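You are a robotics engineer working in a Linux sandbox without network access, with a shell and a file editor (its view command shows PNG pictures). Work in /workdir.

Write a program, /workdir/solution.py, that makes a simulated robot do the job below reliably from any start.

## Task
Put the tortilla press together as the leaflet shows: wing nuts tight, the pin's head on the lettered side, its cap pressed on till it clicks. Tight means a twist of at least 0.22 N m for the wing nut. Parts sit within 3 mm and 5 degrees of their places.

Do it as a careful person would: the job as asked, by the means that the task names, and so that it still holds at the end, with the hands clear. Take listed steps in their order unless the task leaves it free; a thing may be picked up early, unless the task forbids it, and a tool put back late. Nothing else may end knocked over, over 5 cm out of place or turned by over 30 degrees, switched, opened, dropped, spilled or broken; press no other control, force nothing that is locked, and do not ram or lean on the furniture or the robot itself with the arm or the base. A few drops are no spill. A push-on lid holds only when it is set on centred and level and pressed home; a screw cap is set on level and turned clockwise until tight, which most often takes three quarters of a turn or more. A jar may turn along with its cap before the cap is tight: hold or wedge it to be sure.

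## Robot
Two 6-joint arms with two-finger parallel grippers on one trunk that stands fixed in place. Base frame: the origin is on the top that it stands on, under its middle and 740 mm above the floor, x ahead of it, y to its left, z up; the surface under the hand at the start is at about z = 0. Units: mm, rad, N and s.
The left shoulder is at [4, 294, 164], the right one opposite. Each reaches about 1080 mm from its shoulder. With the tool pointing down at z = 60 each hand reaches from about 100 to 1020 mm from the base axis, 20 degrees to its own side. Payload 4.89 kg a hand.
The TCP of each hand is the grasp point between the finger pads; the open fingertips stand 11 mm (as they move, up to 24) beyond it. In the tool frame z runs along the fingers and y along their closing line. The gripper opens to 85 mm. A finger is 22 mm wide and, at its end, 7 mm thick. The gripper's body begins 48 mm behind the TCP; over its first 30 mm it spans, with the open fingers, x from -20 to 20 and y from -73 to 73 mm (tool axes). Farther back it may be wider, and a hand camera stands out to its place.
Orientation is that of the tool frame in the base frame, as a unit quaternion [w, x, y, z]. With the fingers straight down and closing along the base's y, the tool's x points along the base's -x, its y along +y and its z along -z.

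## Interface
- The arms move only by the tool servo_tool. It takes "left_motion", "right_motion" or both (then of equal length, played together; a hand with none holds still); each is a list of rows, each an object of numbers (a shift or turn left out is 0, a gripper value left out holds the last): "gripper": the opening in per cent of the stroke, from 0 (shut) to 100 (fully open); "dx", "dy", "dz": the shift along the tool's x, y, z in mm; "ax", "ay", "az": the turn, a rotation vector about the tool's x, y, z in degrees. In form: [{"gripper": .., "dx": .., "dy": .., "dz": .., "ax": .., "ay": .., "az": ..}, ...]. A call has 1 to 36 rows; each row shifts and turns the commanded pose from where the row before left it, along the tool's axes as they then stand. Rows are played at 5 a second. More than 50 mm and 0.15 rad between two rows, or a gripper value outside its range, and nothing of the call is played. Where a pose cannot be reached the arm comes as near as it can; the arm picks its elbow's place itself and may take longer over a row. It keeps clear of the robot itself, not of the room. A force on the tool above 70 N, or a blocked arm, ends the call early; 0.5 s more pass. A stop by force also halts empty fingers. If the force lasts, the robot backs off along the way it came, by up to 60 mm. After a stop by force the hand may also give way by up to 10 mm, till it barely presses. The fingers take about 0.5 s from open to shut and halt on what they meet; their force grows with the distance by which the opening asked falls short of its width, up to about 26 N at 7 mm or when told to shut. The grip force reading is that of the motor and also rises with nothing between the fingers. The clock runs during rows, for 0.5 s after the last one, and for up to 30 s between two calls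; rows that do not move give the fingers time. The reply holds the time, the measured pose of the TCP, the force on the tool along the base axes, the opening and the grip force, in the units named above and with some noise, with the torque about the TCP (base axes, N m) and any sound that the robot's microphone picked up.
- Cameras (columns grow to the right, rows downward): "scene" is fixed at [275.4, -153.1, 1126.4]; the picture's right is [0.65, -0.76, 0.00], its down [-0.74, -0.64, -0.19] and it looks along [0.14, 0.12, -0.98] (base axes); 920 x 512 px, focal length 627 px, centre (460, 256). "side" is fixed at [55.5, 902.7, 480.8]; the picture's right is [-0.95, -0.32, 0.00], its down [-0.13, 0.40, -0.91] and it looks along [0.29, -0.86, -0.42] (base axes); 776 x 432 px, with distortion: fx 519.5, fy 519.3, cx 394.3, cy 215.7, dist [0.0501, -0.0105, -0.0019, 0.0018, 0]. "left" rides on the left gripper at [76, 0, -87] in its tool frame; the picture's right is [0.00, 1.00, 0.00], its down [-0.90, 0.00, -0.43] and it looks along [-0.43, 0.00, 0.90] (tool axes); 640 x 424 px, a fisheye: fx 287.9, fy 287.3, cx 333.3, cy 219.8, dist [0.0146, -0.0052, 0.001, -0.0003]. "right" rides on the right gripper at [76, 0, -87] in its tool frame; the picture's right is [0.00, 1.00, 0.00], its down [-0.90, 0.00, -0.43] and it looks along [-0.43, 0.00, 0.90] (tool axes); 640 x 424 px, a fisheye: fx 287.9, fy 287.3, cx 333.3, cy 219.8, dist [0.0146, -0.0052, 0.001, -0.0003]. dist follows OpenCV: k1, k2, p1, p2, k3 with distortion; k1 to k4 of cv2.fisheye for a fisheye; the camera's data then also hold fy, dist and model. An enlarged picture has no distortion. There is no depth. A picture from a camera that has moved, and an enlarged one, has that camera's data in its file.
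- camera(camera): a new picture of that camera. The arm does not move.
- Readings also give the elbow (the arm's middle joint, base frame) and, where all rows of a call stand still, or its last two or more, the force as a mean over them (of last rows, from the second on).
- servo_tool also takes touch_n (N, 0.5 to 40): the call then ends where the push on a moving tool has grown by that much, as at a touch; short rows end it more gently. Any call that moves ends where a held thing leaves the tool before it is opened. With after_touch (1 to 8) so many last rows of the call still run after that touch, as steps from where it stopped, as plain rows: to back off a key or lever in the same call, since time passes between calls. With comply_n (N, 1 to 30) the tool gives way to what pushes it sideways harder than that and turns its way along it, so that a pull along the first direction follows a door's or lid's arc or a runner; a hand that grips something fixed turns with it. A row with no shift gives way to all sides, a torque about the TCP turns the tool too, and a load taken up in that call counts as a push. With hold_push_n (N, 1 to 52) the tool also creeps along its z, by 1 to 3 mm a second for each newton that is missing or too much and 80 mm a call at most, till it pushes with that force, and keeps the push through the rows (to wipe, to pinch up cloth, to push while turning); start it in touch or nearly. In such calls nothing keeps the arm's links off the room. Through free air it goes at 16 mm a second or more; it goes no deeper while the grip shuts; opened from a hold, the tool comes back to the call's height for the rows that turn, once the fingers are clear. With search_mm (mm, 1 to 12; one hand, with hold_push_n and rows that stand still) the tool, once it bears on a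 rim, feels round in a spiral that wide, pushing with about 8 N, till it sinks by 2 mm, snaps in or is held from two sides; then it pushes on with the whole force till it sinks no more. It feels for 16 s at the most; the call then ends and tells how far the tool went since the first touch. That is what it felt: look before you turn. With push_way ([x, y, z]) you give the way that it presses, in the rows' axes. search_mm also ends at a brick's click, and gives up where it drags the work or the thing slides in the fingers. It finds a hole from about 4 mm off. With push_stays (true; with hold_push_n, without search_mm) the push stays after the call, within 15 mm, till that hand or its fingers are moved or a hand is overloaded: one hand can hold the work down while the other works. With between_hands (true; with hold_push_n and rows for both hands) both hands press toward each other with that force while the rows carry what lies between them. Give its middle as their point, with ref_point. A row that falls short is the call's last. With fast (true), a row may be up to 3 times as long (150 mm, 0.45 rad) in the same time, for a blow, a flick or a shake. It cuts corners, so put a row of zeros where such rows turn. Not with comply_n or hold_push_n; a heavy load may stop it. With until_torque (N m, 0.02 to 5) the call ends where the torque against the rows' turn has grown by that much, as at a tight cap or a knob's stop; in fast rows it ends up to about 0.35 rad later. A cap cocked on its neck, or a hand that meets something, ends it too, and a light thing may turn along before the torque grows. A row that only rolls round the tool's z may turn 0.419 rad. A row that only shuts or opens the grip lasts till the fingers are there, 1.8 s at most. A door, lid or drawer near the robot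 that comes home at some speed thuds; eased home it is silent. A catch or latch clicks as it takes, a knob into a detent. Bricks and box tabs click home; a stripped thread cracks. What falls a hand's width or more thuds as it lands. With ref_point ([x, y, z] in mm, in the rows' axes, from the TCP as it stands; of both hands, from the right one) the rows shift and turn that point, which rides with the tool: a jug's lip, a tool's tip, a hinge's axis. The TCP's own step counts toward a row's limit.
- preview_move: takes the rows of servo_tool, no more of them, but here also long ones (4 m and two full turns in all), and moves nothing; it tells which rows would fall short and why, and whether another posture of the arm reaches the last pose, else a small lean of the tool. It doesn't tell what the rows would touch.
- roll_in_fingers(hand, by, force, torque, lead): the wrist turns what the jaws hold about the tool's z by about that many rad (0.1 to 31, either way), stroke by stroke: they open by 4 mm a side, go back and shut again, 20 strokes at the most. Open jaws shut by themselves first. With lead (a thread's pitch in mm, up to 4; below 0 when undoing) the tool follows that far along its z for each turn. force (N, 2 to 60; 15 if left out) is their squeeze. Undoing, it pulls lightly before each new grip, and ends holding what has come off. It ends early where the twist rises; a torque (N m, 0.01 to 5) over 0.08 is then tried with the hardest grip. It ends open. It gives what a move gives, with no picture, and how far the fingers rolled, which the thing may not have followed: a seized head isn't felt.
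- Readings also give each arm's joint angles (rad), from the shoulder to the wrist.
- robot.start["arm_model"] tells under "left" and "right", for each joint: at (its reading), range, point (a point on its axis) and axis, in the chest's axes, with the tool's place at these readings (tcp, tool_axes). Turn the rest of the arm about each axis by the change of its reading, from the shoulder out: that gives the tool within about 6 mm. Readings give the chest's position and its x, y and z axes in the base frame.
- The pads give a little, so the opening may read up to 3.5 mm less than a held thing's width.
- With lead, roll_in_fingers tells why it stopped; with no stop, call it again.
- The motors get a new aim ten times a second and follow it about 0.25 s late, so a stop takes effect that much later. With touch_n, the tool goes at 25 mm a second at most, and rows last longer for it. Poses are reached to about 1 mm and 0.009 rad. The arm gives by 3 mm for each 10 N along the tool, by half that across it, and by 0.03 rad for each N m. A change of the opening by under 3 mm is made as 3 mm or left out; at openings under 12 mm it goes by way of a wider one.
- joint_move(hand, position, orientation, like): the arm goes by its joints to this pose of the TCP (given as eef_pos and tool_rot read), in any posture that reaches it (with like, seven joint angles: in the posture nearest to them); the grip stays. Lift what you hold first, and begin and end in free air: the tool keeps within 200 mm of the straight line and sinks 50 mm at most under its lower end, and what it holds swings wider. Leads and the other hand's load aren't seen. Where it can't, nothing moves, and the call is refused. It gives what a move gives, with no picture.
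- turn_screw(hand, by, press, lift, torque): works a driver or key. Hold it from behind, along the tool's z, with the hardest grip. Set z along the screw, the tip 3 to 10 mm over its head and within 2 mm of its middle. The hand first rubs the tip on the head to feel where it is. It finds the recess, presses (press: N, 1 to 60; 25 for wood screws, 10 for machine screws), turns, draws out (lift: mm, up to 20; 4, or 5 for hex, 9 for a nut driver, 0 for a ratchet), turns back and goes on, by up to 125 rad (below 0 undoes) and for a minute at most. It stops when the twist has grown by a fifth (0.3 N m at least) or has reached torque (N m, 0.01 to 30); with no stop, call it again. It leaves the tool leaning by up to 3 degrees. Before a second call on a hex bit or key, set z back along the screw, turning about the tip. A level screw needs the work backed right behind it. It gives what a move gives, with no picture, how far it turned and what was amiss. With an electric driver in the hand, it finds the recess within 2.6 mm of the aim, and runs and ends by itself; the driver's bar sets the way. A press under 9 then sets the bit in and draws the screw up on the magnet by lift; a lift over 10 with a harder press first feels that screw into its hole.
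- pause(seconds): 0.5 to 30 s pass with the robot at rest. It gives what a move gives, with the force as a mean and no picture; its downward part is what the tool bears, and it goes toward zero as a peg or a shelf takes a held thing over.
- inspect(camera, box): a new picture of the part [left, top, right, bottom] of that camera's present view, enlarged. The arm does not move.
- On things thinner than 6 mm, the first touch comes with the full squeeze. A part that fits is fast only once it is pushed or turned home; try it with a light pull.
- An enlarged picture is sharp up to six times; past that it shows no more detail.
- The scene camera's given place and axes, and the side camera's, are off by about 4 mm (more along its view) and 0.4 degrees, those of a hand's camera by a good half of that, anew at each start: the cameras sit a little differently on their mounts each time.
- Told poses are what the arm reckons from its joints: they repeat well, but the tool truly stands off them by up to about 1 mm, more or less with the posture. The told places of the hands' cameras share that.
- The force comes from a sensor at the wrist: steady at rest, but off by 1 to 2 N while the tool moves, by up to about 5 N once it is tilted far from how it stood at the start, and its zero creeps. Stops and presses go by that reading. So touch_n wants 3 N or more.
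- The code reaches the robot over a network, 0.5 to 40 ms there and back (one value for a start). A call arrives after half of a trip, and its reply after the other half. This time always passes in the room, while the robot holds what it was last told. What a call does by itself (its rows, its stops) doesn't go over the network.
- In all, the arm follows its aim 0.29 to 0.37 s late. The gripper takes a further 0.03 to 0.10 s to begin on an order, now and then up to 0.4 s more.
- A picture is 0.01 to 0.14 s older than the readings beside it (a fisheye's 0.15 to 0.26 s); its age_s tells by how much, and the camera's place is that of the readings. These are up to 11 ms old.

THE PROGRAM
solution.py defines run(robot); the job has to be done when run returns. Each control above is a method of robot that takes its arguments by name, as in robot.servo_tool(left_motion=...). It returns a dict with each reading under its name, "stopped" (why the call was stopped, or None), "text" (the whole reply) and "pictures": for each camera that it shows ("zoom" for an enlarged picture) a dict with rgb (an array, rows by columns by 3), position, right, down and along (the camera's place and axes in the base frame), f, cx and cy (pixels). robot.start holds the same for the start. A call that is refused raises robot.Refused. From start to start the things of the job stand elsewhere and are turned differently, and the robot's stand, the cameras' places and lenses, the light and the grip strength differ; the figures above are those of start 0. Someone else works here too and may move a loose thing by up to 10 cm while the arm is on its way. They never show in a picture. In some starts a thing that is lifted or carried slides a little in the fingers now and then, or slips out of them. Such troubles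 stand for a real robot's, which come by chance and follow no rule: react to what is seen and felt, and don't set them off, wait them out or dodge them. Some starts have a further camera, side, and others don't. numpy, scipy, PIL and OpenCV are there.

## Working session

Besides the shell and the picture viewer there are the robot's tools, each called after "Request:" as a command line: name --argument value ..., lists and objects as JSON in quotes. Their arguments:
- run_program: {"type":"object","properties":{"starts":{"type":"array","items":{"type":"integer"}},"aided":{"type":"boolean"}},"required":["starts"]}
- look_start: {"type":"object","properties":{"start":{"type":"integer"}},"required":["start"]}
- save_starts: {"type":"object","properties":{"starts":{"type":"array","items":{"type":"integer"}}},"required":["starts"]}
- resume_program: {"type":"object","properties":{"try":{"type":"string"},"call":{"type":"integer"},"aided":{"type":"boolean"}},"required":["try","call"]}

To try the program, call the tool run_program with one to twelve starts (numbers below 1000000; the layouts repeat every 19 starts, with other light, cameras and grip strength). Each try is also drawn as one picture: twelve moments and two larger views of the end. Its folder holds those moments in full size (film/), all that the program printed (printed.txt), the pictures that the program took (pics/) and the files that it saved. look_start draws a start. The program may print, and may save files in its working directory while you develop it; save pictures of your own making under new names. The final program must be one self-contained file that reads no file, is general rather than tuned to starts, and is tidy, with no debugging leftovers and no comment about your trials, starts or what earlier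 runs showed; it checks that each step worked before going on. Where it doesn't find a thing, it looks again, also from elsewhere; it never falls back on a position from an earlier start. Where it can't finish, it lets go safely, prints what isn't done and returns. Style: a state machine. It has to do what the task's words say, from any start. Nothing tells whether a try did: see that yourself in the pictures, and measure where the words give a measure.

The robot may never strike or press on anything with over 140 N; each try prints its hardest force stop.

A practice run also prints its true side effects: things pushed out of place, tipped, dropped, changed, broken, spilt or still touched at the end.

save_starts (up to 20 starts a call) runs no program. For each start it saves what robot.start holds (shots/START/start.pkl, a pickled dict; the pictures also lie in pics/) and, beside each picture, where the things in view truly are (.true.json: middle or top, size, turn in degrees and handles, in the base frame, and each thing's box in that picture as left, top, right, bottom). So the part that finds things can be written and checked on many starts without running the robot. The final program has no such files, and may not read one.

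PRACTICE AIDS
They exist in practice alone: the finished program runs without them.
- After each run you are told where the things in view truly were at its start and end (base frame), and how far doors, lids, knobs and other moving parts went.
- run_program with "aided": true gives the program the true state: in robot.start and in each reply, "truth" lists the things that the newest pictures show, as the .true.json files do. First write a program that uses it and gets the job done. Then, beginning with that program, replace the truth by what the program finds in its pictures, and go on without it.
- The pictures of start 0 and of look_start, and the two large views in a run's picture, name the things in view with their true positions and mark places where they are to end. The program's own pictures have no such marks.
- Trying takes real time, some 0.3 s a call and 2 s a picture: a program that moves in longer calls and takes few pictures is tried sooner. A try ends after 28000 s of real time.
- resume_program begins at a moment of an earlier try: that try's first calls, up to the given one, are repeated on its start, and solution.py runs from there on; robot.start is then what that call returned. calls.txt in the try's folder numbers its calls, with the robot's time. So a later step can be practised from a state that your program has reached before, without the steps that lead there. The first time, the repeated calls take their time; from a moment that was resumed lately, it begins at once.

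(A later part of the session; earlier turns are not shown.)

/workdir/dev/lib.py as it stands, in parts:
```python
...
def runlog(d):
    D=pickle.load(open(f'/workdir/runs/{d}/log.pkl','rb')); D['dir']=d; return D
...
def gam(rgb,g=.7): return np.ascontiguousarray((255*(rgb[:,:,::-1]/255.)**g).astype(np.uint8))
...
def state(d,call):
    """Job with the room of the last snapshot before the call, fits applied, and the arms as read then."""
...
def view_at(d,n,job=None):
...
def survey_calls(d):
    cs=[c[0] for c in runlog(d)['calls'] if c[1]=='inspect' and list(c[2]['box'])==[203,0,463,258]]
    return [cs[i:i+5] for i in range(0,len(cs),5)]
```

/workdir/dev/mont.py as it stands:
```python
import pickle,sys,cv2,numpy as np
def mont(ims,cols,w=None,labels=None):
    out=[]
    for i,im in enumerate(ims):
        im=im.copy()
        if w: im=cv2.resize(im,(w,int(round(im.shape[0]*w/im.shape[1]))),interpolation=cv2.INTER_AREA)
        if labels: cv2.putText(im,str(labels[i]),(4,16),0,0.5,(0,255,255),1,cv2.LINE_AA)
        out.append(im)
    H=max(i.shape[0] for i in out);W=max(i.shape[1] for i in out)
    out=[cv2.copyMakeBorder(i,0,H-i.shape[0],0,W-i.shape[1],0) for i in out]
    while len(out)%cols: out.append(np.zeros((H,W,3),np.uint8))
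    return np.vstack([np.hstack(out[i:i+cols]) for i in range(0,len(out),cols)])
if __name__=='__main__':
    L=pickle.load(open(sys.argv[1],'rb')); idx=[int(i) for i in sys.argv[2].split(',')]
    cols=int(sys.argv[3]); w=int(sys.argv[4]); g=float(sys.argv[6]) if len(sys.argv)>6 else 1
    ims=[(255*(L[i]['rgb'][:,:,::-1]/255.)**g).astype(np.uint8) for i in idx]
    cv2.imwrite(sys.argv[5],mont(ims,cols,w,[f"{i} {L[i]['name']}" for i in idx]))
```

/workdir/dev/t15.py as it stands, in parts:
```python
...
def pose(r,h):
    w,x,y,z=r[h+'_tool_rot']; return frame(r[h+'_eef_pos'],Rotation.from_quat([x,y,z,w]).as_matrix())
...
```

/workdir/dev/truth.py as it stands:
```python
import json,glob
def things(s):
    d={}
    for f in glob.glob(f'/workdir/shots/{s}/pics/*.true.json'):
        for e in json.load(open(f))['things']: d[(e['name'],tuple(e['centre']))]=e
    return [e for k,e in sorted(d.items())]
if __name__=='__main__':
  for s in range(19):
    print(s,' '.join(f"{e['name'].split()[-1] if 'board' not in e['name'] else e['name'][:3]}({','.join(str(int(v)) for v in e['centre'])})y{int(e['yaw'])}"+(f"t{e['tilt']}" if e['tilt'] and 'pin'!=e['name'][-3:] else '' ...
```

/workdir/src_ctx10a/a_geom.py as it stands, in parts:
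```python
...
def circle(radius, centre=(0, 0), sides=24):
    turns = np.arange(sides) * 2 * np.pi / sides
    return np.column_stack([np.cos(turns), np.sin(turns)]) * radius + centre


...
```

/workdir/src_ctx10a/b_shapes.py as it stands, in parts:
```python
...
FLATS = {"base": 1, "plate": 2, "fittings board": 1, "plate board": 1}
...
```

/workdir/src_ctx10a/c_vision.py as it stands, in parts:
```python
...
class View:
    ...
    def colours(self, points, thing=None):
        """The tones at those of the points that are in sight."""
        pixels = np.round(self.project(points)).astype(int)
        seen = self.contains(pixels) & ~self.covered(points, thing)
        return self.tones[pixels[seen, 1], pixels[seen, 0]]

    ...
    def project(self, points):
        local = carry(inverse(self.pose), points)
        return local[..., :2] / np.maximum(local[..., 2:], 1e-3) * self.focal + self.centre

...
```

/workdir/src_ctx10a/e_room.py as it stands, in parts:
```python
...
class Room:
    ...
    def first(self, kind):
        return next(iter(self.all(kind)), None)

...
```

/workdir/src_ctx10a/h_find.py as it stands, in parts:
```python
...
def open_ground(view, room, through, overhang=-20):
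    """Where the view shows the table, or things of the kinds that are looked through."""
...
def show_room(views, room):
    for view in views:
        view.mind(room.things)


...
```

Request:
run_program --starts '[1045,1048,1049,1051,1053,1055,1056,1058,1059,1062]' --aided true

```text
start 1045: the program ran to its end; ended at 1615 s after 660 calls; force stops 0; side effects: none; picture: runs/048_start1045/film.png
truly, at the start (base frame, mm): press base middle [386.0, 58.0, 56.0], turned -91.0 degrees; top plate middle [398.0, 358.0, 38.0], turned -93.0 degrees; press lever middle [248.0, 334.0, 22.0], turned -89.0 degrees; lever pin middle [379.0, -308.0, 21.0], turned -86.0 degrees; bearing block middle [246.0, -227.0, 22.0], turned 107.0 degrees; washer middle [380.0, -182.0, 19.0], turned 4.0 degrees; bearing block middle [479.0, -267.0, 22.0], turned 74.0 degrees; washer middle [384.0, -242.0, 19.0], turned 4.0 degrees; pin cap middle [374.0, -402.0, 9.0], turned -112.0 degrees; wing nut middle [279.0, -132.0, 10.0], turned -170.0 degrees; wing nut middle [192.0, -144.0, 10.0], turned 58.0 degrees; press leaflet middle [628.0, 52.0, 133.0], turned -89.0 degrees; fittings board middle [364.0, -244.0, 11.0], turned -86.0 degrees
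truly, at the end (base frame, mm): press base middle [281.0, 111.0, 60.0], turned -119.0 degrees; top plate middle [279.0, 102.0, 55.0], turned -119.0 degrees; press lever middle [262.0, 118.0, 96.0], turned -129.0 degrees; lever pin middle [382.0, -309.0, 21.0], turned -87.0 degrees; bearing block middle [175.0, 33.0, 38.0], turned -120.0 degrees; washer middle [265.0, -33.0, 49.0], turned 29.0 degrees; bearing block middle [272.0, -20.0, 37.0], turned -119.0 degrees; washer middle [167.0, 21.0, 51.0], turned 144.0 degrees; pin cap middle [374.0, -402.0, 9.0], turned -112.0 degrees; wing nut middle [265.0, -33.0, 60.0], turned 65.0 degrees; wing nut middle [167.0, 21.0, 62.0], turned 163.0 degrees; plate board middle [399.0, 415.0, 5.0], turned -97.0 degrees
setback INJECT washer 0.7 [ 354. -115.  131.]
setback: the washer slipped out of the fingers
setback INJECT lever 0.95 [386.  66. 167.]
setback: the lever slipped out of the fingers
setback: no way to take the lever
setback: no way to take the lever
setback: no way to take the lever
setback: no way to take the lever
setback: no way to take the lever
setback: no way to take the lever
setback: a close look does not show the lever
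setback: the left arm fell short
setback: the left arm fell short
setback: no way to take the lever
setback: the fingers did not close on the lever
not done: the lever
not done: the lever pin
not done: the pin cap
end t 1615.2 calls 660

start 1048: the program ran to its end; ended at 1508 s after 680 calls; force stops 0; side effects: none; picture: runs/048_start1048/film.png
truly, at the start (base frame, mm): press base middle [398.0, -29.0, 56.0], turned -90.0 degrees; top plate middle [418.0, 307.0, 38.0], turned -89.0 degrees; press lever middle [253.0, 381.0, 22.0], turned 81.0 degrees; lever pin middle [356.0, -408.0, 21.0], turned -88.0 degrees; bearing block middle [279.0, -500.0, 12.0], turned 110.0 degrees; washer middle [361.0, -283.0, 19.0], turned 2.0 degrees; bearing block middle [235.0, -182.0, 12.0], turned 9.0 degrees; washer middle [363.0, -343.0, 19.0], turned 2.0 degrees; pin cap middle [388.0, -495.0, 10.0], turned -153.0 degrees; wing nut middle [366.0, -504.0, 10.0], turned -16.0 degrees; wing nut middle [275.0, -375.0, 20.0], turned -103.0 degrees; press leaflet middle [618.0, -16.0, 133.0], turned -89.0 degrees; fittings board middle [343.0, -343.0, 11.0], turned -88.0 degrees
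truly, at the end (base frame, mm): press base middle [396.0, -29.0, 56.0], turned -90.0 degrees; top plate middle [397.0, -39.0, 52.0], turned -90.0 degrees; press lever middle [396.0, -21.0, 92.0], turned -91.0 degrees; lever pin middle [396.0, 98.0, 91.0], turned -90.0 degrees; bearing block middle [340.0, -150.0, 36.0], turned -91.0 degrees; washer middle [452.0, -164.0, 49.0], turned 91.0 degrees; bearing block middle [452.0, -150.0, 36.0], turned -90.0 degrees; washer middle [340.0, -163.0, 49.0], turned 112.0 degrees; pin cap middle [439.0, 98.0, 91.0], turned 90.0 degrees; wing nut middle [451.0, -164.0, 60.0], turned -3.0 degrees; wing nut middle [339.0, -163.0, 60.0], turned -7.0 degrees; fittings board middle [344.0, -342.0, 11.0], turned -88.0 degrees
setback INJECT block 0.8 [ 458. -242.  115.]
setback: the block slipped out of the fingers
setback INJECT nut 0.95 [ 452. -162.  115.]
setback: the nut slipped out of the fingers
setback: the wing nut on the plain side is not at its place
setback: a close look does not show the nut
setback: a close look does not show the nut
end t 1508.3 calls 680

start 1049: the program ran to its end; ended at 567 s after 181 calls; force stops 0; side effects: none; picture: runs/048_start1049/film.png
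truly, at the start (base frame, mm): press base middle [321.0, 64.0, 56.0], turned -90.0 degrees; top plate middle [384.0, 380.0, 38.0], turned -91.0 degrees; press lever middle [234.0, 383.0, 22.0], turned -91.0 degrees; lever pin middle [339.0, -305.0, 21.0], turned -90.0 degrees; bearing block middle [132.0, -70.0, 12.0], turned 168.0 degrees; washer middle [348.0, -180.0, 19.0], turned 0.0 degrees; bearing block middle [204.0, -387.0, 12.0], turned -14.0 degrees; washer middle [348.0, -240.0, 19.0], turned 0.0 degrees; pin cap middle [460.0, -325.0, 9.0], turned -140.0 degrees; wing nut middle [426.0, -168.0, 20.0], turned -3.0 degrees; wing nut middle [306.0, -373.0, 10.0], turned 12.0 degrees; press leaflet middle [572.0, 50.0, 133.0], turned -91.0 degrees; fittings board middle [328.0, -240.0, 11.0], turned -90.0 degrees
truly, at the end (base frame, mm): press base middle [321.0, 64.0, 56.0], turned -90.0 degrees; top plate middle [347.0, 74.0, 93.0], turned -96.0 degrees; press lever middle [234.0, 383.0, 22.0], turned -91.0 degrees; lever pin middle [339.0, -305.0, 21.0], turned -90.0 degrees; bearing block middle [132.0, -70.0, 12.0], turned 168.0 degrees; washer middle [348.0, -180.0, 19.0], turned 0.0 degrees; bearing block middle [204.0, -387.0, 12.0], turned -14.0 degrees; washer middle [348.0, -240.0, 19.0], turned 0.0 degrees; pin cap middle [460.0, -325.0, 9.0], turned -140.0 degrees; wing nut middle [426.0, -168.0, 20.0], turned -3.0 degrees; wing nut middle [306.0, -373.0, 10.0], turned 12.0 degrees; plate board middle [343.0, 381.0, 5.0], turned -91.0 degrees
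setback INJECT plate 0.7 [344.  88. 173.]
setback: the plate slipped out of the fingers
setback: the plate was not found
setback: the plate was not found
setback: the plate was not found
setback: the plate was not found
setback: the plate was not found
setback: the plate was not found
setback: the plate was not found
setback: the plate was not found
setback: the plate was not found
setback: the plate was not found
setback: the plate was not found
not done: the top plate
not done: the bearing block on the plain side
not done: the bearing block on the lettered side
not done: the washer on the plain side
not done: the washer on the lettered side
not done: the wing nut on the plain side
not done: the wing nut on the lettered side
not done: the lever
not done: the lever pin
not done: the pin cap
end t 566.8 calls 181

start 1051: the program ran to its end; ended at 1566 s after 751 calls; force stops 0; side effects: none; picture: runs/048_start1051/film.png
truly, at the start (base frame, mm): press base middle [345.0, -5.0, 56.0], turned -85.0 degrees; top plate middle [377.0, 337.0, 38.0], turned -90.0 degrees; press lever middle [228.0, 338.0, 22.0], turned -90.0 degrees; lever pin middle [342.0, -362.0, 21.0], turned -91.0 degrees; bearing block middle [261.0, -216.0, 22.0], turned 17.0 degrees; washer middle [352.0, -237.0, 19.0], turned -1.0 degrees; bearing block middle [465.0, -393.0, 18.0], turned 55.0 degrees; washer middle [351.0, -297.0, 19.0], turned -1.0 degrees; pin cap middle [416.0, -292.0, 19.0], turned 167.0 degrees; wing nut middle [200.0, -168.0, 10.0], turned -47.0 degrees; wing nut middle [356.0, -423.0, 10.0], turned -72.0 degrees; press leaflet middle [570.0, 10.0, 133.0], turned -91.0 degrees; fittings board middle [331.0, -297.0, 11.0], turned -91.0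 degrees
truly, at the end (base frame, mm): press base middle [343.0, -6.0, 56.0], turned -86.0 degrees; top plate middle [344.0, -16.0, 52.0], turned -85.0 degrees; press lever middle [343.0, 3.0, 92.0], turned -86.0 degrees; lever pin middle [332.0, 121.0, 91.0], turned 94.0 degrees; bearing block middle [296.0, -131.0, 36.0], turned -85.0 degrees; washer middle [409.0, -136.0, 49.0], turned 79.0 degrees; bearing block middle [408.0, -122.0, 36.0], turned -85.0 degrees; washer middle [297.0, -144.0, 49.0], turned 41.0 degrees; pin cap middle [374.0, 125.0, 91.0], turned 94.0 degrees; wing nut middle [409.0, -135.0, 60.0], turned 0.0 degrees; wing nut middle [297.0, -144.0, 60.0], turned -94.0 degrees
setback INJECT block 0.92 [ 298. -137.  112.]
setback: the block slipped out of the fingers
setback: the left arm was stopped: stopped in row 16 (left hand): the held thing left the tool; the commanded pose is now the measured one
setback: the block slipped out of the fingers
setback INJECT pin 0.9 [249. 115. 177.]
setback: the pin slipped out of the fingers
setback: a close look does not show the pin
end t 1565.5 calls 751

start 1053: the program ran to its end; ended at 1485 s after 685 calls; force stops 1, the hardest at 70 N; side effects: none; picture: runs/048_start1053/film.png
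truly, at the start (base frame, mm): press base middle [346.0, -47.0, 56.0], turned -89.0 degrees; top plate middle [358.0, 309.0, 38.0], turned -95.0 degrees; press lever middle [201.0, 105.0, 20.0], turned -91.0 degrees; lever pin middle [340.0, -405.0, 21.0], turned -90.0 degrees; bearing block middle [391.0, -461.0, 19.0], turned 107.0 degrees; washer middle [348.0, -280.0, 19.0], turned 0.0 degrees; bearing block middle [445.0, -349.0, 22.0], turned -54.0 degrees; washer middle [348.0, -340.0, 19.0], turned 0.0 degrees; pin cap middle [169.0, -184.0, 9.0], turned -71.0 degrees; wing nut middle [145.0, -230.0, 10.0], turned 1.0 degrees; wing nut middle [237.0, -317.0, 20.0], turned -48.0 degrees; press leaflet middle [573.0, -50.0, 133.0], turned -90.0 degrees; fittings board middle [328.0, -340.0, 11.0], turned -90.0 degrees
truly, at the end (base frame, mm): press base middle [345.0, -50.0, 56.0], turned -90.0 degrees; top plate middle [345.0, -60.0, 52.0], turned -90.0 degrees; press lever middle [345.0, -41.0, 92.0], turned -91.0 degrees; lever pin middle [344.0, 77.0, 91.0], turned -90.0 degrees; bearing block middle [287.0, -172.0, 36.0], turned -90.0 degrees; washer middle [400.0, -184.0, 49.0], turned 89.0 degrees; bearing block middle [400.0, -172.0, 36.0], turned -90.0 degrees; washer middle [287.0, -184.0, 49.0], turned 111.0 degrees; pin cap middle [387.0, 77.0, 91.0], turned -90.0 degrees; wing nut middle [288.0, -184.0, 60.0], turned 7.0 degrees; wing nut middle [400.0, -185.0, 60.0], turned 2.0 degrees; fittings board middle [328.0, -340.0, 11.0], turned -90.0 degrees
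setback INJECT nut 0.8 [ 328. -196.  108.]
setback: the nut slipped out of the fingers
setback: the wing nut on the lettered side is not at its place
setback: a close look does not show the nut
setback INJECT cap 0.9 [405.  80. 158.]
setback: the cap slipped out of the fingers
end t 1485.3 calls 685

start 1055: the program ran to its end; ended at 1593 s after 734 calls; force stops 0; side effects: none; picture: runs/048_start1055/film.png
truly, at the start (base frame, mm): press base middle [364.0, 64.0, 56.0], turned -89.0 degrees; top plate middle [428.0, 432.0, 38.0], turned 98.0 degrees; press lever middle [271.0, 382.0, 22.0], turned -90.0 degrees; lever pin middle [389.0, -305.0, 21.0], turned -90.0 degrees; bearing block middle [526.0, -288.0, 12.0], turned -78.0 degrees; washer middle [398.0, -180.0, 19.0], turned 0.0 degrees; bearing block middle [392.0, -384.0, 12.0], turned 171.0 degrees; washer middle [398.0, -240.0, 19.0], turned 0.0 degrees; pin cap middle [238.0, -118.0, 9.0], turned -36.0 degrees; wing nut middle [462.0, -365.0, 10.0], turned 150.0 degrees; wing nut middle [365.0, -166.0, 20.0], turned 101.0 degrees; press leaflet middle [619.0, 59.0, 133.0], turned -90.0 degrees; fittings board middle [378.0, -240.0, 11.0], turned -90.0 degrees; plate board middle [381.0, 382.0, 5.0], turned -90.0 degrees
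truly, at the end (base frame, mm): press base middle [364.0, 63.0, 56.0], turned -89.0 degrees; top plate middle [365.0, 53.0, 52.0], turned -89.0 degrees; press lever middle [492.0, 214.0, 21.0], turned -88.0 degrees; lever pin middle [389.0, -305.0, 21.0], turned -90.0 degrees; bearing block middle [310.0, -59.0, 36.0], turned -89.0 degrees; washer middle [310.0, -72.0, 49.0], turned 73.0 degrees; bearing block middle [422.0, -57.0, 36.0], turned -89.0 degrees; washer middle [422.0, -70.0, 49.0], turned 53.0 degrees; pin cap middle [171.0, 0.0, 9.0], turned -91.0 degrees; wing nut middle [310.0, -72.0, 60.0], turned 103.0 degrees; wing nut middle [422.0, -70.0, 60.0], turned -7.0 degrees; plate board middle [381.0, 382.0, 5.0], turned -90.0 degrees
setback INJECT washer 0.3 [ 412. -143.   93.]
setback: the washer slipped out of the fingers
setback INJECT lever 0.8 [401. 211. 200.]
setback: the lever slipped out of the fingers
setback: no way to take the lever
setback: no way to take the lever
setback: no way to take the lever
setback: no way to take the lever
setback: no way to take the lever
setback: no way to take the lever
setback: no way to take the lever
setback: no way to take the lever
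setback: no way to take the lever
setback: no way to take the lever
setback: no way to take the lever
not done: the lever
not done: the lever pin
not done: the pin cap
end t 1592.9 calls 734

start 1056: the program ran to its end; ended at 1621 s after 762 calls; force stops 0; side effects: none; picture: runs/048_start1056/film.png
truly, at the start (base frame, mm): press base middle [378.0, 42.0, 56.0], turned -92.0 degrees; top plate middle [432.0, 379.0, 38.0], turned -90.0 degrees; press lever middle [283.0, 378.0, 22.0], turned -90.0 degrees; lever pin middle [390.0, -305.0, 21.0], turned -90.0 degrees; bearing block middle [468.0, -182.0, 22.0], turned -90.0 degrees; washer middle [398.0, -180.0, 19.0], turned 0.0 degrees; bearing block middle [424.0, -373.0, 18.0], turned 113.0 degrees; washer middle [398.0, -240.0, 19.0], turned 0.0 degrees; pin cap middle [283.0, -393.0, 9.0], turned 58.0 degrees; wing nut middle [264.0, -343.0, 20.0], turned 155.0 degrees; wing nut middle [190.0, -132.0, 10.0], turned 166.0 degrees; press leaflet middle [629.0, 54.0, 133.0], turned -90.0 degrees; fittings board middle [378.0, -240.0, 11.0], turned -90.0 degrees; plate board middle [392.0, 379.0, 5.0], turned -90.0 degrees
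truly, at the end (base frame, mm): press base middle [378.0, 41.0, 56.0], turned -92.0 degrees; top plate middle [380.0, 32.0, 52.0], turned -92.0 degrees; press lever middle [380.0, 50.0, 92.0], turned -92.0 degrees; lever pin middle [382.0, 169.0, 91.0], turned -92.0 degrees; bearing block middle [318.0, -77.0, 36.0], turned -92.0 degrees; washer middle [317.0, -91.0, 49.0], turned -160.0 degrees; bearing block middle [430.0, -82.0, 36.0], turned -92.0 degrees; washer middle [429.0, -95.0, 49.0], turned 87.0 degrees; pin cap middle [425.0, 168.0, 91.0], turned -92.0 degrees; wing nut middle [429.0, -95.0, 60.0], turned 170.0 degrees; wing nut middle [317.0, -90.0, 60.0], turned 141.0 degrees
setback INJECT block 0.6 [ 442. -107.  102.]
setback: the block slipped out of the fingers
setback: no way to take the washer
setback INJECT nut 0.95 [316. -90. 115.]
setback: the nut slipped out of the fingers
setback: the wing nut on the lettered side is not at its place
setback: a close look does not show the nut
setback: a close look does not show the nut
setback: a close look does not show the nut
end t 1620.7 calls 762

start 1058: the program ran to its end; ended at 1182 s after 602 calls; force stops 0; side effects: none; picture: runs/048_start1058/film.png
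truly, at the start (base frame, mm): press base middle [370.0, 52.0, 56.0], turned -94.0 degrees; top plate middle [428.0, 388.0, 38.0], turned -91.0 degrees; press lever middle [278.0, 390.0, 22.0], turned -91.0 degrees; lever pin middle [377.0, -306.0, 21.0], turned -88.0 degrees; bearing block middle [512.0, -309.0, 17.0], turned -169.0 degrees; washer middle [382.0, -180.0, 19.0], turned 2.0 degrees; bearing block middle [332.0, -379.0, 17.0], turned 74.0 degrees; washer middle [384.0, -240.0, 19.0], turned 2.0 degrees; pin cap middle [277.0, -245.0, 19.0], turned -21.0 degrees; wing nut middle [455.0, -369.0, 10.0], turned -69.0 degrees; wing nut middle [463.0, -169.0, 20.0], turned -104.0 degrees; press leaflet middle [618.0, 59.0, 133.0], turned -91.0 degrees; fittings board middle [364.0, -241.0, 11.0], turned -88.0 degrees
truly, at the end (base frame, mm): press base middle [368.0, 51.0, 56.0], turned -94.0 degrees; top plate middle [367.0, 42.0, 52.0], turned -94.0 degrees; press lever middle [370.0, 60.0, 92.0], turned -94.0 degrees; lever pin middle [376.0, 178.0, 91.0], turned -94.0 degrees; bearing block middle [416.0, -73.0, 36.0], turned -94.0 degrees; washer middle [415.0, -86.0, 49.0], turned 70.0 degrees; bearing block middle [304.0, -65.0, 36.0], turned -94.0 degrees; washer middle [304.0, -79.0, 49.0], turned 49.0 degrees; pin cap middle [419.0, 175.0, 91.0], turned -94.0 degrees; wing nut middle [303.0, -79.0, 60.0], turned -22.0 degrees; wing nut middle [415.0, -87.0, 60.0], turned -98.0 degrees; plate board middle [388.0, 388.0, 5.0], turned -91.0 degrees
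setback INJECT nut 0.7 [ 448. -164.   98.]
setback: the nut slipped out of the fingers
setback INJECT lever 0.9 [387.  58. 220.]
setback: the lever slipped out of the fingers
end t 1181.7 calls 602

start 1059: the program ran to its end; ended at 857 s after 431 calls; force stops 0; side effects: none; picture: runs/048_start1059/film.png
truly, at the start (base frame, mm): press base middle [382.0, 62.0, 56.0], turned -85.0 degrees; top plate middle [423.0, 394.0, 38.0], turned -91.0 degrees; press lever middle [219.0, 284.0, 18.0], turned -100.0 degrees; lever pin middle [389.0, -305.0, 21.0], turned -90.0 degrees; bearing block middle [551.0, -287.0, 12.0], turned -33.0 degrees; washer middle [398.0, -180.0, 19.0], turned 0.0 degrees; bearing block middle [283.0, -363.0, 19.0], turned 45.0 degrees; washer middle [398.0, -240.0, 19.0], turned 0.0 degrees; pin cap middle [206.0, -113.0, 9.0], turned -72.0 degrees; wing nut middle [216.0, -17.0, 10.0], turned 95.0 degrees; wing nut middle [346.0, -165.0, 20.0], turned -45.0 degrees; press leaflet middle [614.0, 65.0, 133.0], turned -91.0 degrees; fittings board middle [378.0, -240.0, 11.0], turned -90.0 degrees
truly, at the end (base frame, mm): press base middle [382.0, 61.0, 56.0], turned -85.0 degrees; top plate middle [383.0, 51.0, 52.0], turned -85.0 degrees; press lever middle [219.0, 284.0, 18.0], turned -100.0 degrees; lever pin middle [395.0, -309.0, 21.0], turned -90.0 degrees; bearing block middle [338.0, -65.0, 36.0], turned -85.0 degrees; washer middle [450.0, -68.0, 49.0], turned 73.0 degrees; bearing block middle [449.0, -55.0, 36.0], turned -85.0 degrees; washer middle [333.0, -62.0, 49.0], turned 41.0 degrees; pin cap middle [206.0, -113.0, 9.0], turned -72.0 degrees; wing nut middle [216.0, -17.0,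 10.0], turned 95.0 degrees; wing nut middle [351.0, -169.0, 20.0], turned -45.0 degrees; plate board middle [383.0, 394.0, 5.0], turned -91.0 degrees
setback: the plate slipped out of the fingers
setback: a close look does not show the block
setback INJECT washer 0.93 [340. -77. 112.]
setback: the washer slipped out of the fingers
setback: no way to take the washer
setback: the washer was not found
setback: a close look does not show the washer
setback: no way to take the washer
setback: a close look does not show the washer
setback: a close look does not show the washer
setback: no way to take the washer
setback: a close look does not show the washer
setback: no way to take the washer
setback: no way to take the washer
not done: the washer on the lettered side
not done: the wing nut on the plain side
not done: the wing nut on the lettered side
not done: the lever
not done: the lever pin
not done: the pin cap
end t 857.5 calls 431

start 1062: the program ran to its end; ended at 1552 s after 723 calls; force stops 0; side effects: none; picture: runs/048_start1062/film.png
truly, at the start (base frame, mm): press base middle [396.0, 52.0, 56.0], turned -88.0 degrees; top plate middle [418.0, 380.0, 38.0], turned -89.0 degrees; press lever middle [268.0, 378.0, 22.0], turned -89.0 degrees; lever pin middle [390.0, -305.0, 21.0], turned -90.0 degrees; bearing block middle [472.0, -160.0, 22.0], turned -19.0 degrees; washer middle [398.0, -180.0, 19.0], turned 0.0 degrees; bearing block middle [485.0, -349.0, 22.0], turned -9.0 degrees; washer middle [398.0, -240.0, 19.0], turned 0.0 degrees; pin cap middle [528.0, -266.0, 9.0], turned -163.0 degrees; wing nut middle [552.0, -209.0, 10.0], turned 136.0 degrees; wing nut middle [342.0, -381.0, 10.0], turned -105.0 degrees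; press leaflet middle [618.0, 58.0, 133.0], turned -89.0 degrees; fittings board middle [378.0, -240.0, 11.0], turned -90.0 degrees
truly, at the end (base frame, mm): press base middle [395.0, 51.0, 56.0], turned -88.0 degrees; top plate middle [397.0, 41.0, 52.0], turned -88.0 degrees; press lever middle [395.0, 60.0, 92.0], turned -89.0 degrees; lever pin middle [390.0, 179.0, 91.0], turned -88.0 degrees; bearing block middle [344.0, -72.0, 36.0], turned -88.0 degrees; washer middle [455.0, -81.0, 49.0], turned 69.0 degrees; bearing block middle [455.0, -68.0, 36.0], turned -88.0 degrees; washer middle [344.0, -85.0, 49.0], turned 23.0 degrees; pin cap middle [513.0, -48.0, 9.0], turned 16.0 degrees; wing nut middle [344.0, -85.0, 60.0], turned 91.0 degrees; wing nut middle [456.0, -81.0, 60.0], turned 179.0 degrees; plate board middle [378.0, 379.0, 5.0], turned -89.0 degrees
setback INJECT plate 0.97 [396.  42.  90.]
setback: the plate slipped out of the fingers
setback: the nut is no longer where it was seen
setback: a close look does not show the nut
setback: the nut has slid too far in the fingers
setback INJECT cap 0.6 [485. -57. 229.]
setback: the cap slipped out of the fingers
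setback: a close look does not show the cap
setback: a close look does not show the cap
setback: the cap was not found
setback: a close look does not show the cap
setback: a close look does not show the cap
setback: the cap was not found
setback: a close look does not show the cap
setback: a close look does not show the cap
setback: the cap was not found
setback: the cap was not found
setback: no way to take the cap
not done: the pin cap
end t 1551.6 calls 723
```

```bash
cd /workdir; awk '/INJECT lever/{f=1} f' runs/048_start1045/trace.txt | grep -v "^choose\|^recover\|grounded\|^verify lever\|^draw_out" | cut -c1-170 | tail -75; echo; grep -n -B12 -A8 "70 N\|above\|stopped in\|force on the tool went\|exceed" runs/048_start1053/trace.txt | cut -c1-170 | head -60
```

```text
setback INJECT lever 0.95 [386.  66. 167.]
setback: the lever slipped out of the fingers
survey call 447 t=916 cpu=67 mem=325 
    base [385, 57, 56]; plate board [386, 375, 5]; fittings board [364, -243, 11]; leaflet [633, 49, 131]; lever [369, 39, 3]; pin [380, -308, 21]; cap [377, -404, 3]
inspect call 461 t=938 cpu=88 mem=325 lever
   examine lever q=0.75 moved [-20.    4.4   6.5 -47.2   5.6   2.4] pics [463, 465, 467, 469] 
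make_plan call 469 t=972 cpu=110 mem=325 
setback: no way to take the lever
survey call 470 t=998 cpu=129 mem=325 
    base [385, 57, 56]; plate board [386, 375, 5]; fittings board [364, -243, 11]; leaflet [633, 49, 131]; lever [305, 92, 14]; pin [380, -308, 21]; cap [377, -404, 3]
inspect call 481 t=1033 cpu=147 mem=325 lever
   examine lever q=0.83 moved [-14.2   2.7  -2.2   9.8   0.5   0.1] pics [483, 485, 487, 489] 
make_plan call 489 t=1064 cpu=168 mem=325 
setback: no way to take the lever
survey call 490 t=1091 cpu=179 mem=325 
    base [385, 57, 56]; plate board [386, 375, 5]; fittings board [364, -243, 11]; leaflet [633, 49, 131]; lever [302, 78, 12]; pin [380, -308, 21]; cap [377, -404, 3]
inspect call 500 t=1114 cpu=180 mem=325 lever
   examine lever q=0.91 moved [ 0.1  0.3 -0.7 -3.2 -0.4  0. ] pics [502, 504, 506, 508] 
make_plan call 508 t=1129 cpu=181 mem=325 
setback: no way to take the lever
survey call 509 t=1137 cpu=191 mem=325 
    base [385, 57, 56]; plate board [386, 375, 5]; fittings board [364, -243, 11]; leaflet [633, 49, 131]; lever [302, 78, 11]; pin [380, -308, 21]; cap [377, -404, 3]
inspect call 520 t=1162 cpu=192 mem=325 lever
   examine lever q=0.90 moved [-0.2  0.2 -0.2 -0.  -0.5 -0.2] pics [522, 524, 526, 528] 
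make_plan call 528 t=1178 cpu=194 mem=325 
setback: no way to take the lever
survey call 529 t=1184 cpu=204 mem=325 
    base [385, 57, 56]; plate board [386, 375, 5]; fittings board [364, -243, 11]; leaflet [633, 49, 131]; lever [301, 78, 11]; pin [380, -308, 21]; cap [377, -404, 3]
inspect call 540 t=1211 cpu=205 mem=325 lever
   examine lever q=0.98 moved [-0.   0.1 -0.7 -0.9 -0.1 -0.1] pics [542, 544, 546, 548] 
make_plan call 548 t=1226 cpu=207 mem=325 
setback: no way to take the lever
survey call 549 t=1234 cpu=217 mem=325 
    base [385, 57, 56]; plate board [386, 375, 5]; fittings board [364, -243, 11]; leaflet [633, 49, 131]; lever [305, 105, 43]; pin [380, -308, 21]; cap [377, -404, 3]
inspect call 559 t=1256 cpu=236 mem=325 lever
   examine lever q=0.91 moved [ 27.4   1.2 -33.2  -1.6  -8.5 179.2] pics [561, 563, 565, 567] 
make_plan call 567 t=1290 cpu=257 mem=325 
setback: no way to take the lever
survey call 568 t=1315 cpu=268 mem=325 
    base [385, 57, 56]; plate board [386, 375, 5]; fittings board [364, -243, 11]; leaflet [633, 49, 131]; lever [379, 524, 40]; pin [380, -308, 21]; cap [377, -404, 3]
inspect call 579 t=1341 cpu=287 mem=325 lever
   examine lever q=0.31 moved [  5.8   1.4 -20.3 -10.4  -7.4  -1.5] pics [581, 583, 585, 587] 
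setback: a close look does not show the lever
survey call 587 t=1371 cpu=305 mem=325 
    base [385, 57, 56]; plate board [386, 375, 5]; fittings board [364, -243, 11]; leaflet [633, 49, 131]; lever [303, 92, 21]; pin [380, -308, 21]; cap [377, -404, 3]
inspect call 599 t=1409 cpu=322 mem=325 lever
setback: the left arm fell short
survey call 604 t=1439 cpu=322 mem=325 
setback: the left arm fell short
survey call 605 t=1446 cpu=322 mem=325 
    fittings board [364, -243, 11]; leaflet [633, 49, 131]; base [284, 112, 57]; plate board [400, 415, 5]; lever [346, 58, 21]; pin [380, -308, 21]; cap [377, -404, 3]
inspect call 616 t=1459 cpu=347 mem=325 lever
   examine lever q=0.95 moved [ -8.9   0.3 -32.6   3.5  27.6 176.7] pics [618, 620, 622, 624] 
make_plan call 624 t=1494 cpu=360 mem=325 
setback: no way to take the lever
survey call 625 t=1512 cpu=372 mem=325 
    fittings board [364, -243, 11]; leaflet [633, 49, 131]; base [284, 112, 57]; plate board [400, 415, 5]; lever [405, 524, 91]; pin [380, -308, 21]; cap [377, -404, 3]
inspect call 636 t=1538 cpu=389 mem=325 lever
   examine lever q=0.52 moved [12.1  1.4 16.9 79.7  2.7  2. ] pics [638, 640, 642, 644] 
make_plan call 644 t=1566 cpu=406 mem=325 
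   plan left staging=False w22 g0.0 take 1.5/9deg/o36 put 1.2/0deg
sight_place call 645 t=1586 cpu=406 mem=325 
   locate_base base q=0.65 moved [ 3.3 -1.   4.8 -0.   0.   0.1] pics [647, 649] 
pick call 649 t=1593 cpu=407 mem=325 
   confirm lever q=0.52 moved [-3.  -5.4  0.3  0.  -0.  -0.2] pics [652, 653] 
setback: the fingers did not close on the lever
finish call 659 t=1612 cpu=407 mem=325 
report call 660 t=1615 cpu=407 mem=325 
not done: the lever
not done: the lever pin
not done: the pin cap
end t 1615.2 calls 660
```

View /workdir/runs/048_start1045/film.png

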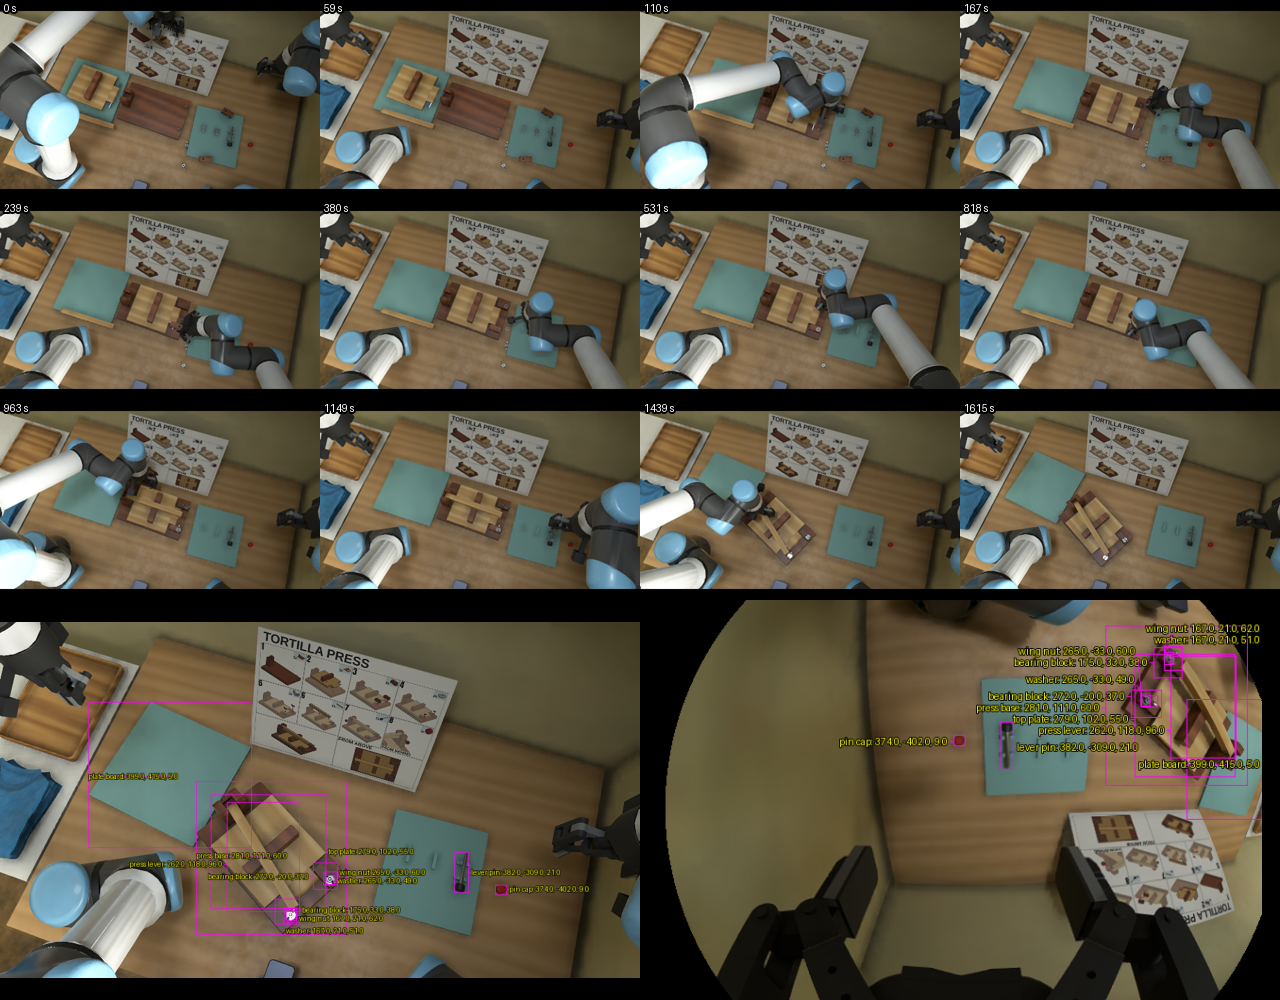

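```bash
cd /workdir/dev; python3 - <<'E'
from lib import *
D=runlog('048_start1053')
for c in D['calls']:
    s=c[3].get('stopped')
    if s and 'changed by' not in s and 'torque' not in s and 'twist' not in s: print(c[0],s[:200],{k:v for k,v in c[2].items() if 'motion' not in k},c[3]['left_eef_pos'],c[3]['right_eef_pos'],c[3]['left_wrist_force'],c[3]['right_wrist_force'])
E
cd ..; grep -n "   \[" runs/048_start1053/trace.txt | grep -v "changed by\|torque ag" | head; awk '/INJECT cap/{f=1} f' runs/048_start1062/trace.txt | grep -v "^choose\|^recover\|grounded\|^draw_out\|^survey\|^inspect" | sed 's/base.*leaflet/../' | cut -c1-150 | head -50
```

```text
411 stopped in row 2 (right hand): it sank and bears again, or is held from two sides; the commanded pose is now the measured one {'hold_push_n': 9, 'search_mm': 3, 'push_way': [0.0167287985516741, 0.0005602216639231189, 0.9998599069123152]} [347.5, 419.9, 450.3] [289.4, -181.5, 83.3] [0.0, -1.1, -0.6] [-0.6, -0.1, 1.0]
420 stopped in row 10 (right hand): the force on the tool passed its limit at 70 N (the readings are from after the stop); the commanded pose is now the measured one {'until_torque': 0.1} [347.5, 419.8, 450.3] [290.2, -182.9, 87.3] [0.1, -0.8, -0.8] [-3.3, -1.6, 2.3]
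153:   [295] row 3 (right hand): the torque grew by the amount asked; th 
154:   [297] row 3 (right hand): the torque grew by the amount asked; th 
217:   [411] row 2 (right hand): it sank and bears again, or is held fro 
221:   [420] row 10 (right hand): the force on the tool passed its limit 
222:   [449] row 13 (right hand): the torque grew by the amount asked; t 
223:   [453] row 2 (right hand): the torque grew by the amount asked; th 
224:   [455] row 3 (right hand): the torque grew by the amount asked; th 
225:   [458] row 3 (right hand): the torque grew by the amount asked; th 
297:   [582]  ['heard: thud']
345:   [672]  ['heard: snap']
setback INJECT cap 0.6 [485. -57. 229.]
setback: the cap slipped out of the fingers
    .. [622, 56, 131]; cap [481, -90, 27]
   examine cap q=0.57 moved [ -1.5  22.   -4.   65.5  38.3 -52.8] pics [564, 566, 568] 
setback: a close look does not show the cap
    .. [622, 56, 131]; cap [439, 192, 26]
   examine cap q=0.48 moved [ -3.7   3.5 -24.5  37.7 -11.2   8. ] pics [583, 585, 587] 
setback: a close look does not show the cap
    .. [622, 56, 131]
setback: the cap was not found
    .. [622, 56, 131]; cap [473, -89, 44]
   examine cap q=0.81 moved [ 16.7   0.9   6.6  51.4 -69.2  48.7] pics [613, 615, 617] 
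setback: a close look does not show the cap
    .. [622, 56, 131]; cap [435, 196, 38]
   examine cap q=0.56 moved [ -2.1 -18.2   4.8   5.2  66.8   3.3] pics [630, 632, 634] 
setback: a close look does not show the cap
    .. [622, 56, 131]
setback: the cap was not found
    .. [622, 56, 131]; cap [482, -90, 29]
   examine cap q=0.55 moved [-21.4   4.4  -5.4  16.4  76.6 -44.8] pics [660, 662, 664] 
setback: a close look does not show the cap
    .. [622, 56, 131]; cap [439, 189, 26]
   examine cap q=0.59 moved [ -3.9  -1.1 -22.2 -58.3 160.4  -9.7] pics [677, 679, 681] 
setback: a close look does not show the cap
    .. [622, 56, 131]
setback: the cap was not found
    .. [622, 56, 131]
setback: the cap was not found
    .. [622, 56, 131]; cap [439, 191, 26]
   examine cap q=0.82 moved [  6.6 -10.7  -9.1  16.  -38.5  -2.2] pics [718, 720, 722] 
make_plan call 722 t=1544 cpu=263 mem=356 
setback: no way to take the cap
finish call 723 t=1552 cpu=304 mem=356 
report call 723 t=1552 cpu=304 mem=356 
not done: the pin cap
end t 1551.6 calls 723
```

```bash
cd /workdir/dev; sed -n 196,232p ../runs/048_start1053/trace.txt | cut -c1-150; python3 - <<'E'
from lib import *
D=runlog('048_start1053')
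for c in D['calls']:
    if 408<=c[0]<=426: 
        t=[(e['centre'],e['tilt'],e['yaw']) for e in c[3].get('truth') or [] if 'nut' in e['name'] and e['centre'][0]<330]
        print(c[0],c[1],len(c[2].get('right_motion',[])),{k:v for k,v in c[2].items() if 'motion' not in k and k not in('push_way','ref_point')},c[3].get('right_eef_pos'),c[3].get('right_wrist_force'),c[3].get('right_wrist_torque'),c[3].get('right_width'),t)
E
python3 - <<'E'
from lib import *
d='048_start1062'; S=survey_calls(d); print(S[-11:-8])
E
```

```text
setback: a close look does not show the nut
recover call 373 t=727 cpu=79 mem=344 
survey call 373 t=727 cpu=79 mem=344 
    base [346, -48, 56]; plate board [338, 274, 5]; fittings board [328, -340, 11]; leaflet [575, -51, 136]; lever [202, 109, 21]; pin [340, -405, 21]
choose call 385 t=750 cpu=81 mem=345 
inspect call 385 t=750 cpu=81 mem=345 wing nut on the lettered side
   grounded nut 0.8
   examine nut q=0.83 moved [-1.1  0.2  0.6 -0.1  1.5  0.2] pics [387, 389] 
make_plan call 389 t=757 cpu=82 mem=345 
   plan right staging=False w14 g0.0 take 3.9/1deg/o21 put 1.1/0deg
sight_place call 390 t=762 cpu=83 mem=345 
   locate_base base q=0.88 moved [-0.6  0.1 -0.9 -0.   0.  -0. ] pics [392, 394] 
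pick call 394 t=767 cpu=83 mem=345 
   confirm nut q=0.92 moved [-0.5  0.   0.   0.  -0.   0.7] pics [397] 
   measure_hold nut q=0.90 moved [ 0.3  0.  -0.   0.   0.6 -0.5] pics [403] 
align call 403 t=782 cpu=83 mem=345 
   measure_hold nut q=0.90 moved [-0.1 -0.1 -0.   0.2  0.2 -0.2] pics [405] 
   locate_base base q=0.88 moved [ 0.  -0.   0.2 -0.   0.   0.5] pics [392, 394, 406] 
insert call 406 t=784 cpu=84 mem=345 
   [409] row 5 (right hand): the force on the tool changed by as muc 
short 9.6
   [411] row 2 (right hand): it sank and bears again, or is held fro 
short after search 6.3
screw call 411 t=798 cpu=84 mem=345 
thread True
   [420] row 10 (right hand): the force on the tool passed its limit 
   [449] row 13 (right hand): the torque grew by the amount asked; t 
   [453] row 2 (right hand): the torque grew by the amount asked; th 
   [455] row 3 (right hand): the torque grew by the amount asked; th 
   [458] row 3 (right hand): the torque grew by the amount asked; th 
screwed True torque 0.36
tick_off call 465 t=936 cpu=84 mem=345 
choose call 465 t=936 cpu=84 mem=345 
inspect call 465 t=936 cpu=84 mem=345 lever
   examine lever q=0.97 moved [ 3.8 -0.6 -0.5  3.   4.1 -0.7] pics [468, 470, 472, 474] 
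verify lever 215.0 3.8 [-144.45 -139.82  -63.53]
make_plan call 474 t=954 cpu=86 mem=345 
408 servo_tool 7 {} [289.8, -181.4, 90.6] [-0.7, 0.2, 0.6] [0.0, -0.08, -0.01] 14.0 [([290.0, -182.0, 73.0], 1, 45.0)]
409 servo_tool 12 {'touch_n': 4} [290.4, -181.5, 86.6] [-0.4, -0.4, 0.4] [0.01, -0.05, -0.03] 14.0 [([290.0, -182.0, 69.0], 1, 45.0)]
410 servo_tool 4 {} [290.5, -181.4, 87.5] [-0.7, -0.3, -0.1] [0.04, -0.1, -0.02] 14.0 [([290.0, -182.0, 70.0], 1, 45.0)]
411 servo_tool 2 {'hold_push_n': 9, 'search_mm': 3} [289.4, -181.5, 83.3] [-0.6, -0.1, 1.0] [-0.02, 0.0, 0.02] 14.0 [([289.0, -182.0, 66.0], 0, 44.0)]
412 servo_tool 26 {'hold_push_n': 3, 'until_torque': 0.2} [289.2, -182.3, 82.5] [-3.3, -3.8, 3.8] [-0.1, 0.03, 0.03] 14.0 [([289.0, -182.0, 65.0], 0, -137.0)]
413 servo_tool 6 {} [289.2, -182.3, 82.6] [-1.1, -2.5, -4.8] [-0.05, -0.02, -0.02] 14.0 [([289.0, -182.0, 65.0], 0, -137.0)]
414 servo_tool 4 {} [289.3, -182.3, 82.5] [-2.7, -3.3, 1.1] [-0.09, 0.03, -0.01] 14.0 [([289.0, -182.0, 65.0], 0, -137.0)]
415 servo_tool 12 {} [289.5, -181.8, 82.6] [-0.4, 0.9, 0.1] [-0.11, -0.04, 0.0] 46.8 [([289.0, -182.0, 65.0], 0, -137.0)]
416 servo_tool 5 {} [290.1, -181.6, 84.7] [-0.1, 0.1, 0.8] [0.07, 0.03, 0.01] 14.0 [([289.0, -182.0, 65.0], 0, -137.0)]
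417 servo_tool 13 {'until_torque': 0.1} [288.9, -182.5, 84.0] [-2.7, -2.1, 0.5] [-0.04, -0.09, 0.04] 14.0 [([289.0, -182.0, 65.0], 0, 44.0)]
418 servo_tool 12 {} [290.1, -181.5, 84.1] [-0.2, 0.5, 0.4] [-0.05, -0.01, -0.01] 46.8 [([289.0, -182.0, 65.0], 0, 44.0)]
419 servo_tool 2 {} [289.7, -181.6, 85.0] [-1.3, 0.9, 1.2] [-0.07, -0.03, 0.01] 14.0 [([289.0, -182.0, 65.0], 0, 44.0)]
420 servo_tool 13 {'until_torque': 0.1} [290.2, -182.9, 87.3] [-3.3, -1.6, 2.3] [-0.18, 0.05, 0.04] 4.0 [([290.0, -183.0, 65.0], 0, -72.0)]
421 servo_tool 3 {} [289.9, -182.9, 87.3] [3.7, 1.2, -2.5] [0.0, -0.18, 0.02] 4.0 [([289.0, -183.0, 65.0], 0, -76.0)]
422 servo_tool 5 {'until_torque': 0.1} [289.3, -182.7, 87.4] [1.8, 3.6, -3.2] [0.04, -0.11, 0.0] 4.0 [([289.0, -183.0, 64.0], 0, -133.0)]
423 servo_tool 12 {} [289.1, -183.1, 88.2] [0.0, 0.0, 0.4] [0.03, 0.0, -0.02] 46.0 [([289.0, -183.0, 64.0], 0, -133.0)]
424 servo_tool 5 {} [289.7, -182.1, 82.9] [-0.4, 0.4, 0.9] [0.04, -0.03, -0.01] 14.0 [([289.0, -183.0, 64.0], 0, -133.0)]
425 servo_tool 14 {'until_torque': 0.1} [289.3, -182.5, 82.4] [-1.8, -2.4, 0.3] [-0.1, 0.02, 0.02] 14.0 [([289.0, -183.0, 64.0], 0, 47.0)]
426 servo_tool 12 {} [289.8, -181.7, 83.3] [-0.7, 0.3, 0.2] [-0.02, -0.09, -0.02] 46.8 [([289.0, -183.0, 64.0], 0, 47.0)]
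[[553, 555, 557, 559, 561], [572, 574, 576, 579, 581], [590, 592, 594, 597, 599]]
```

```bash
cd /workdir/dev; cat > t58.py <<'E'
from lib import *
d='048_start1062'; calls=[553,555,557,559,561]; D=runlog(d); job=state(d,562); room=job.room
room.things[:]=[t for t in room.things if t.kind!='cap']
ims=[]
for n in calls[:2]+calls[3:4]:
    v=view_at(D,n); show_room([v],room); m=open_ground(v,room,FLATS); im=gam(v.rgb); im[m==0]=(im[m==0]*.6).astype(np.uint8)
    p=v.project(np.array([513,-48,10.])).astype(int); print(v.colours(np.array([[513,-48,18.]])),v.colours(np.array([[480,-90,23.],[439,191,23]])))
    cv2.circle(im,tuple(p),25,(0,255,0),1); ims.append(cv2.resize(im,(520,520)))
cv2.imwrite('../my/a.png',np.hstack(ims)); print(room.first('leaflet').pose[:3,3])
E
python3 t58.py
```

```text
[[3.76 2.1  0.1 ]] []
[[3.6  2.32 0.15]] []
[] []
[525.03  54.84  -1.03]
```

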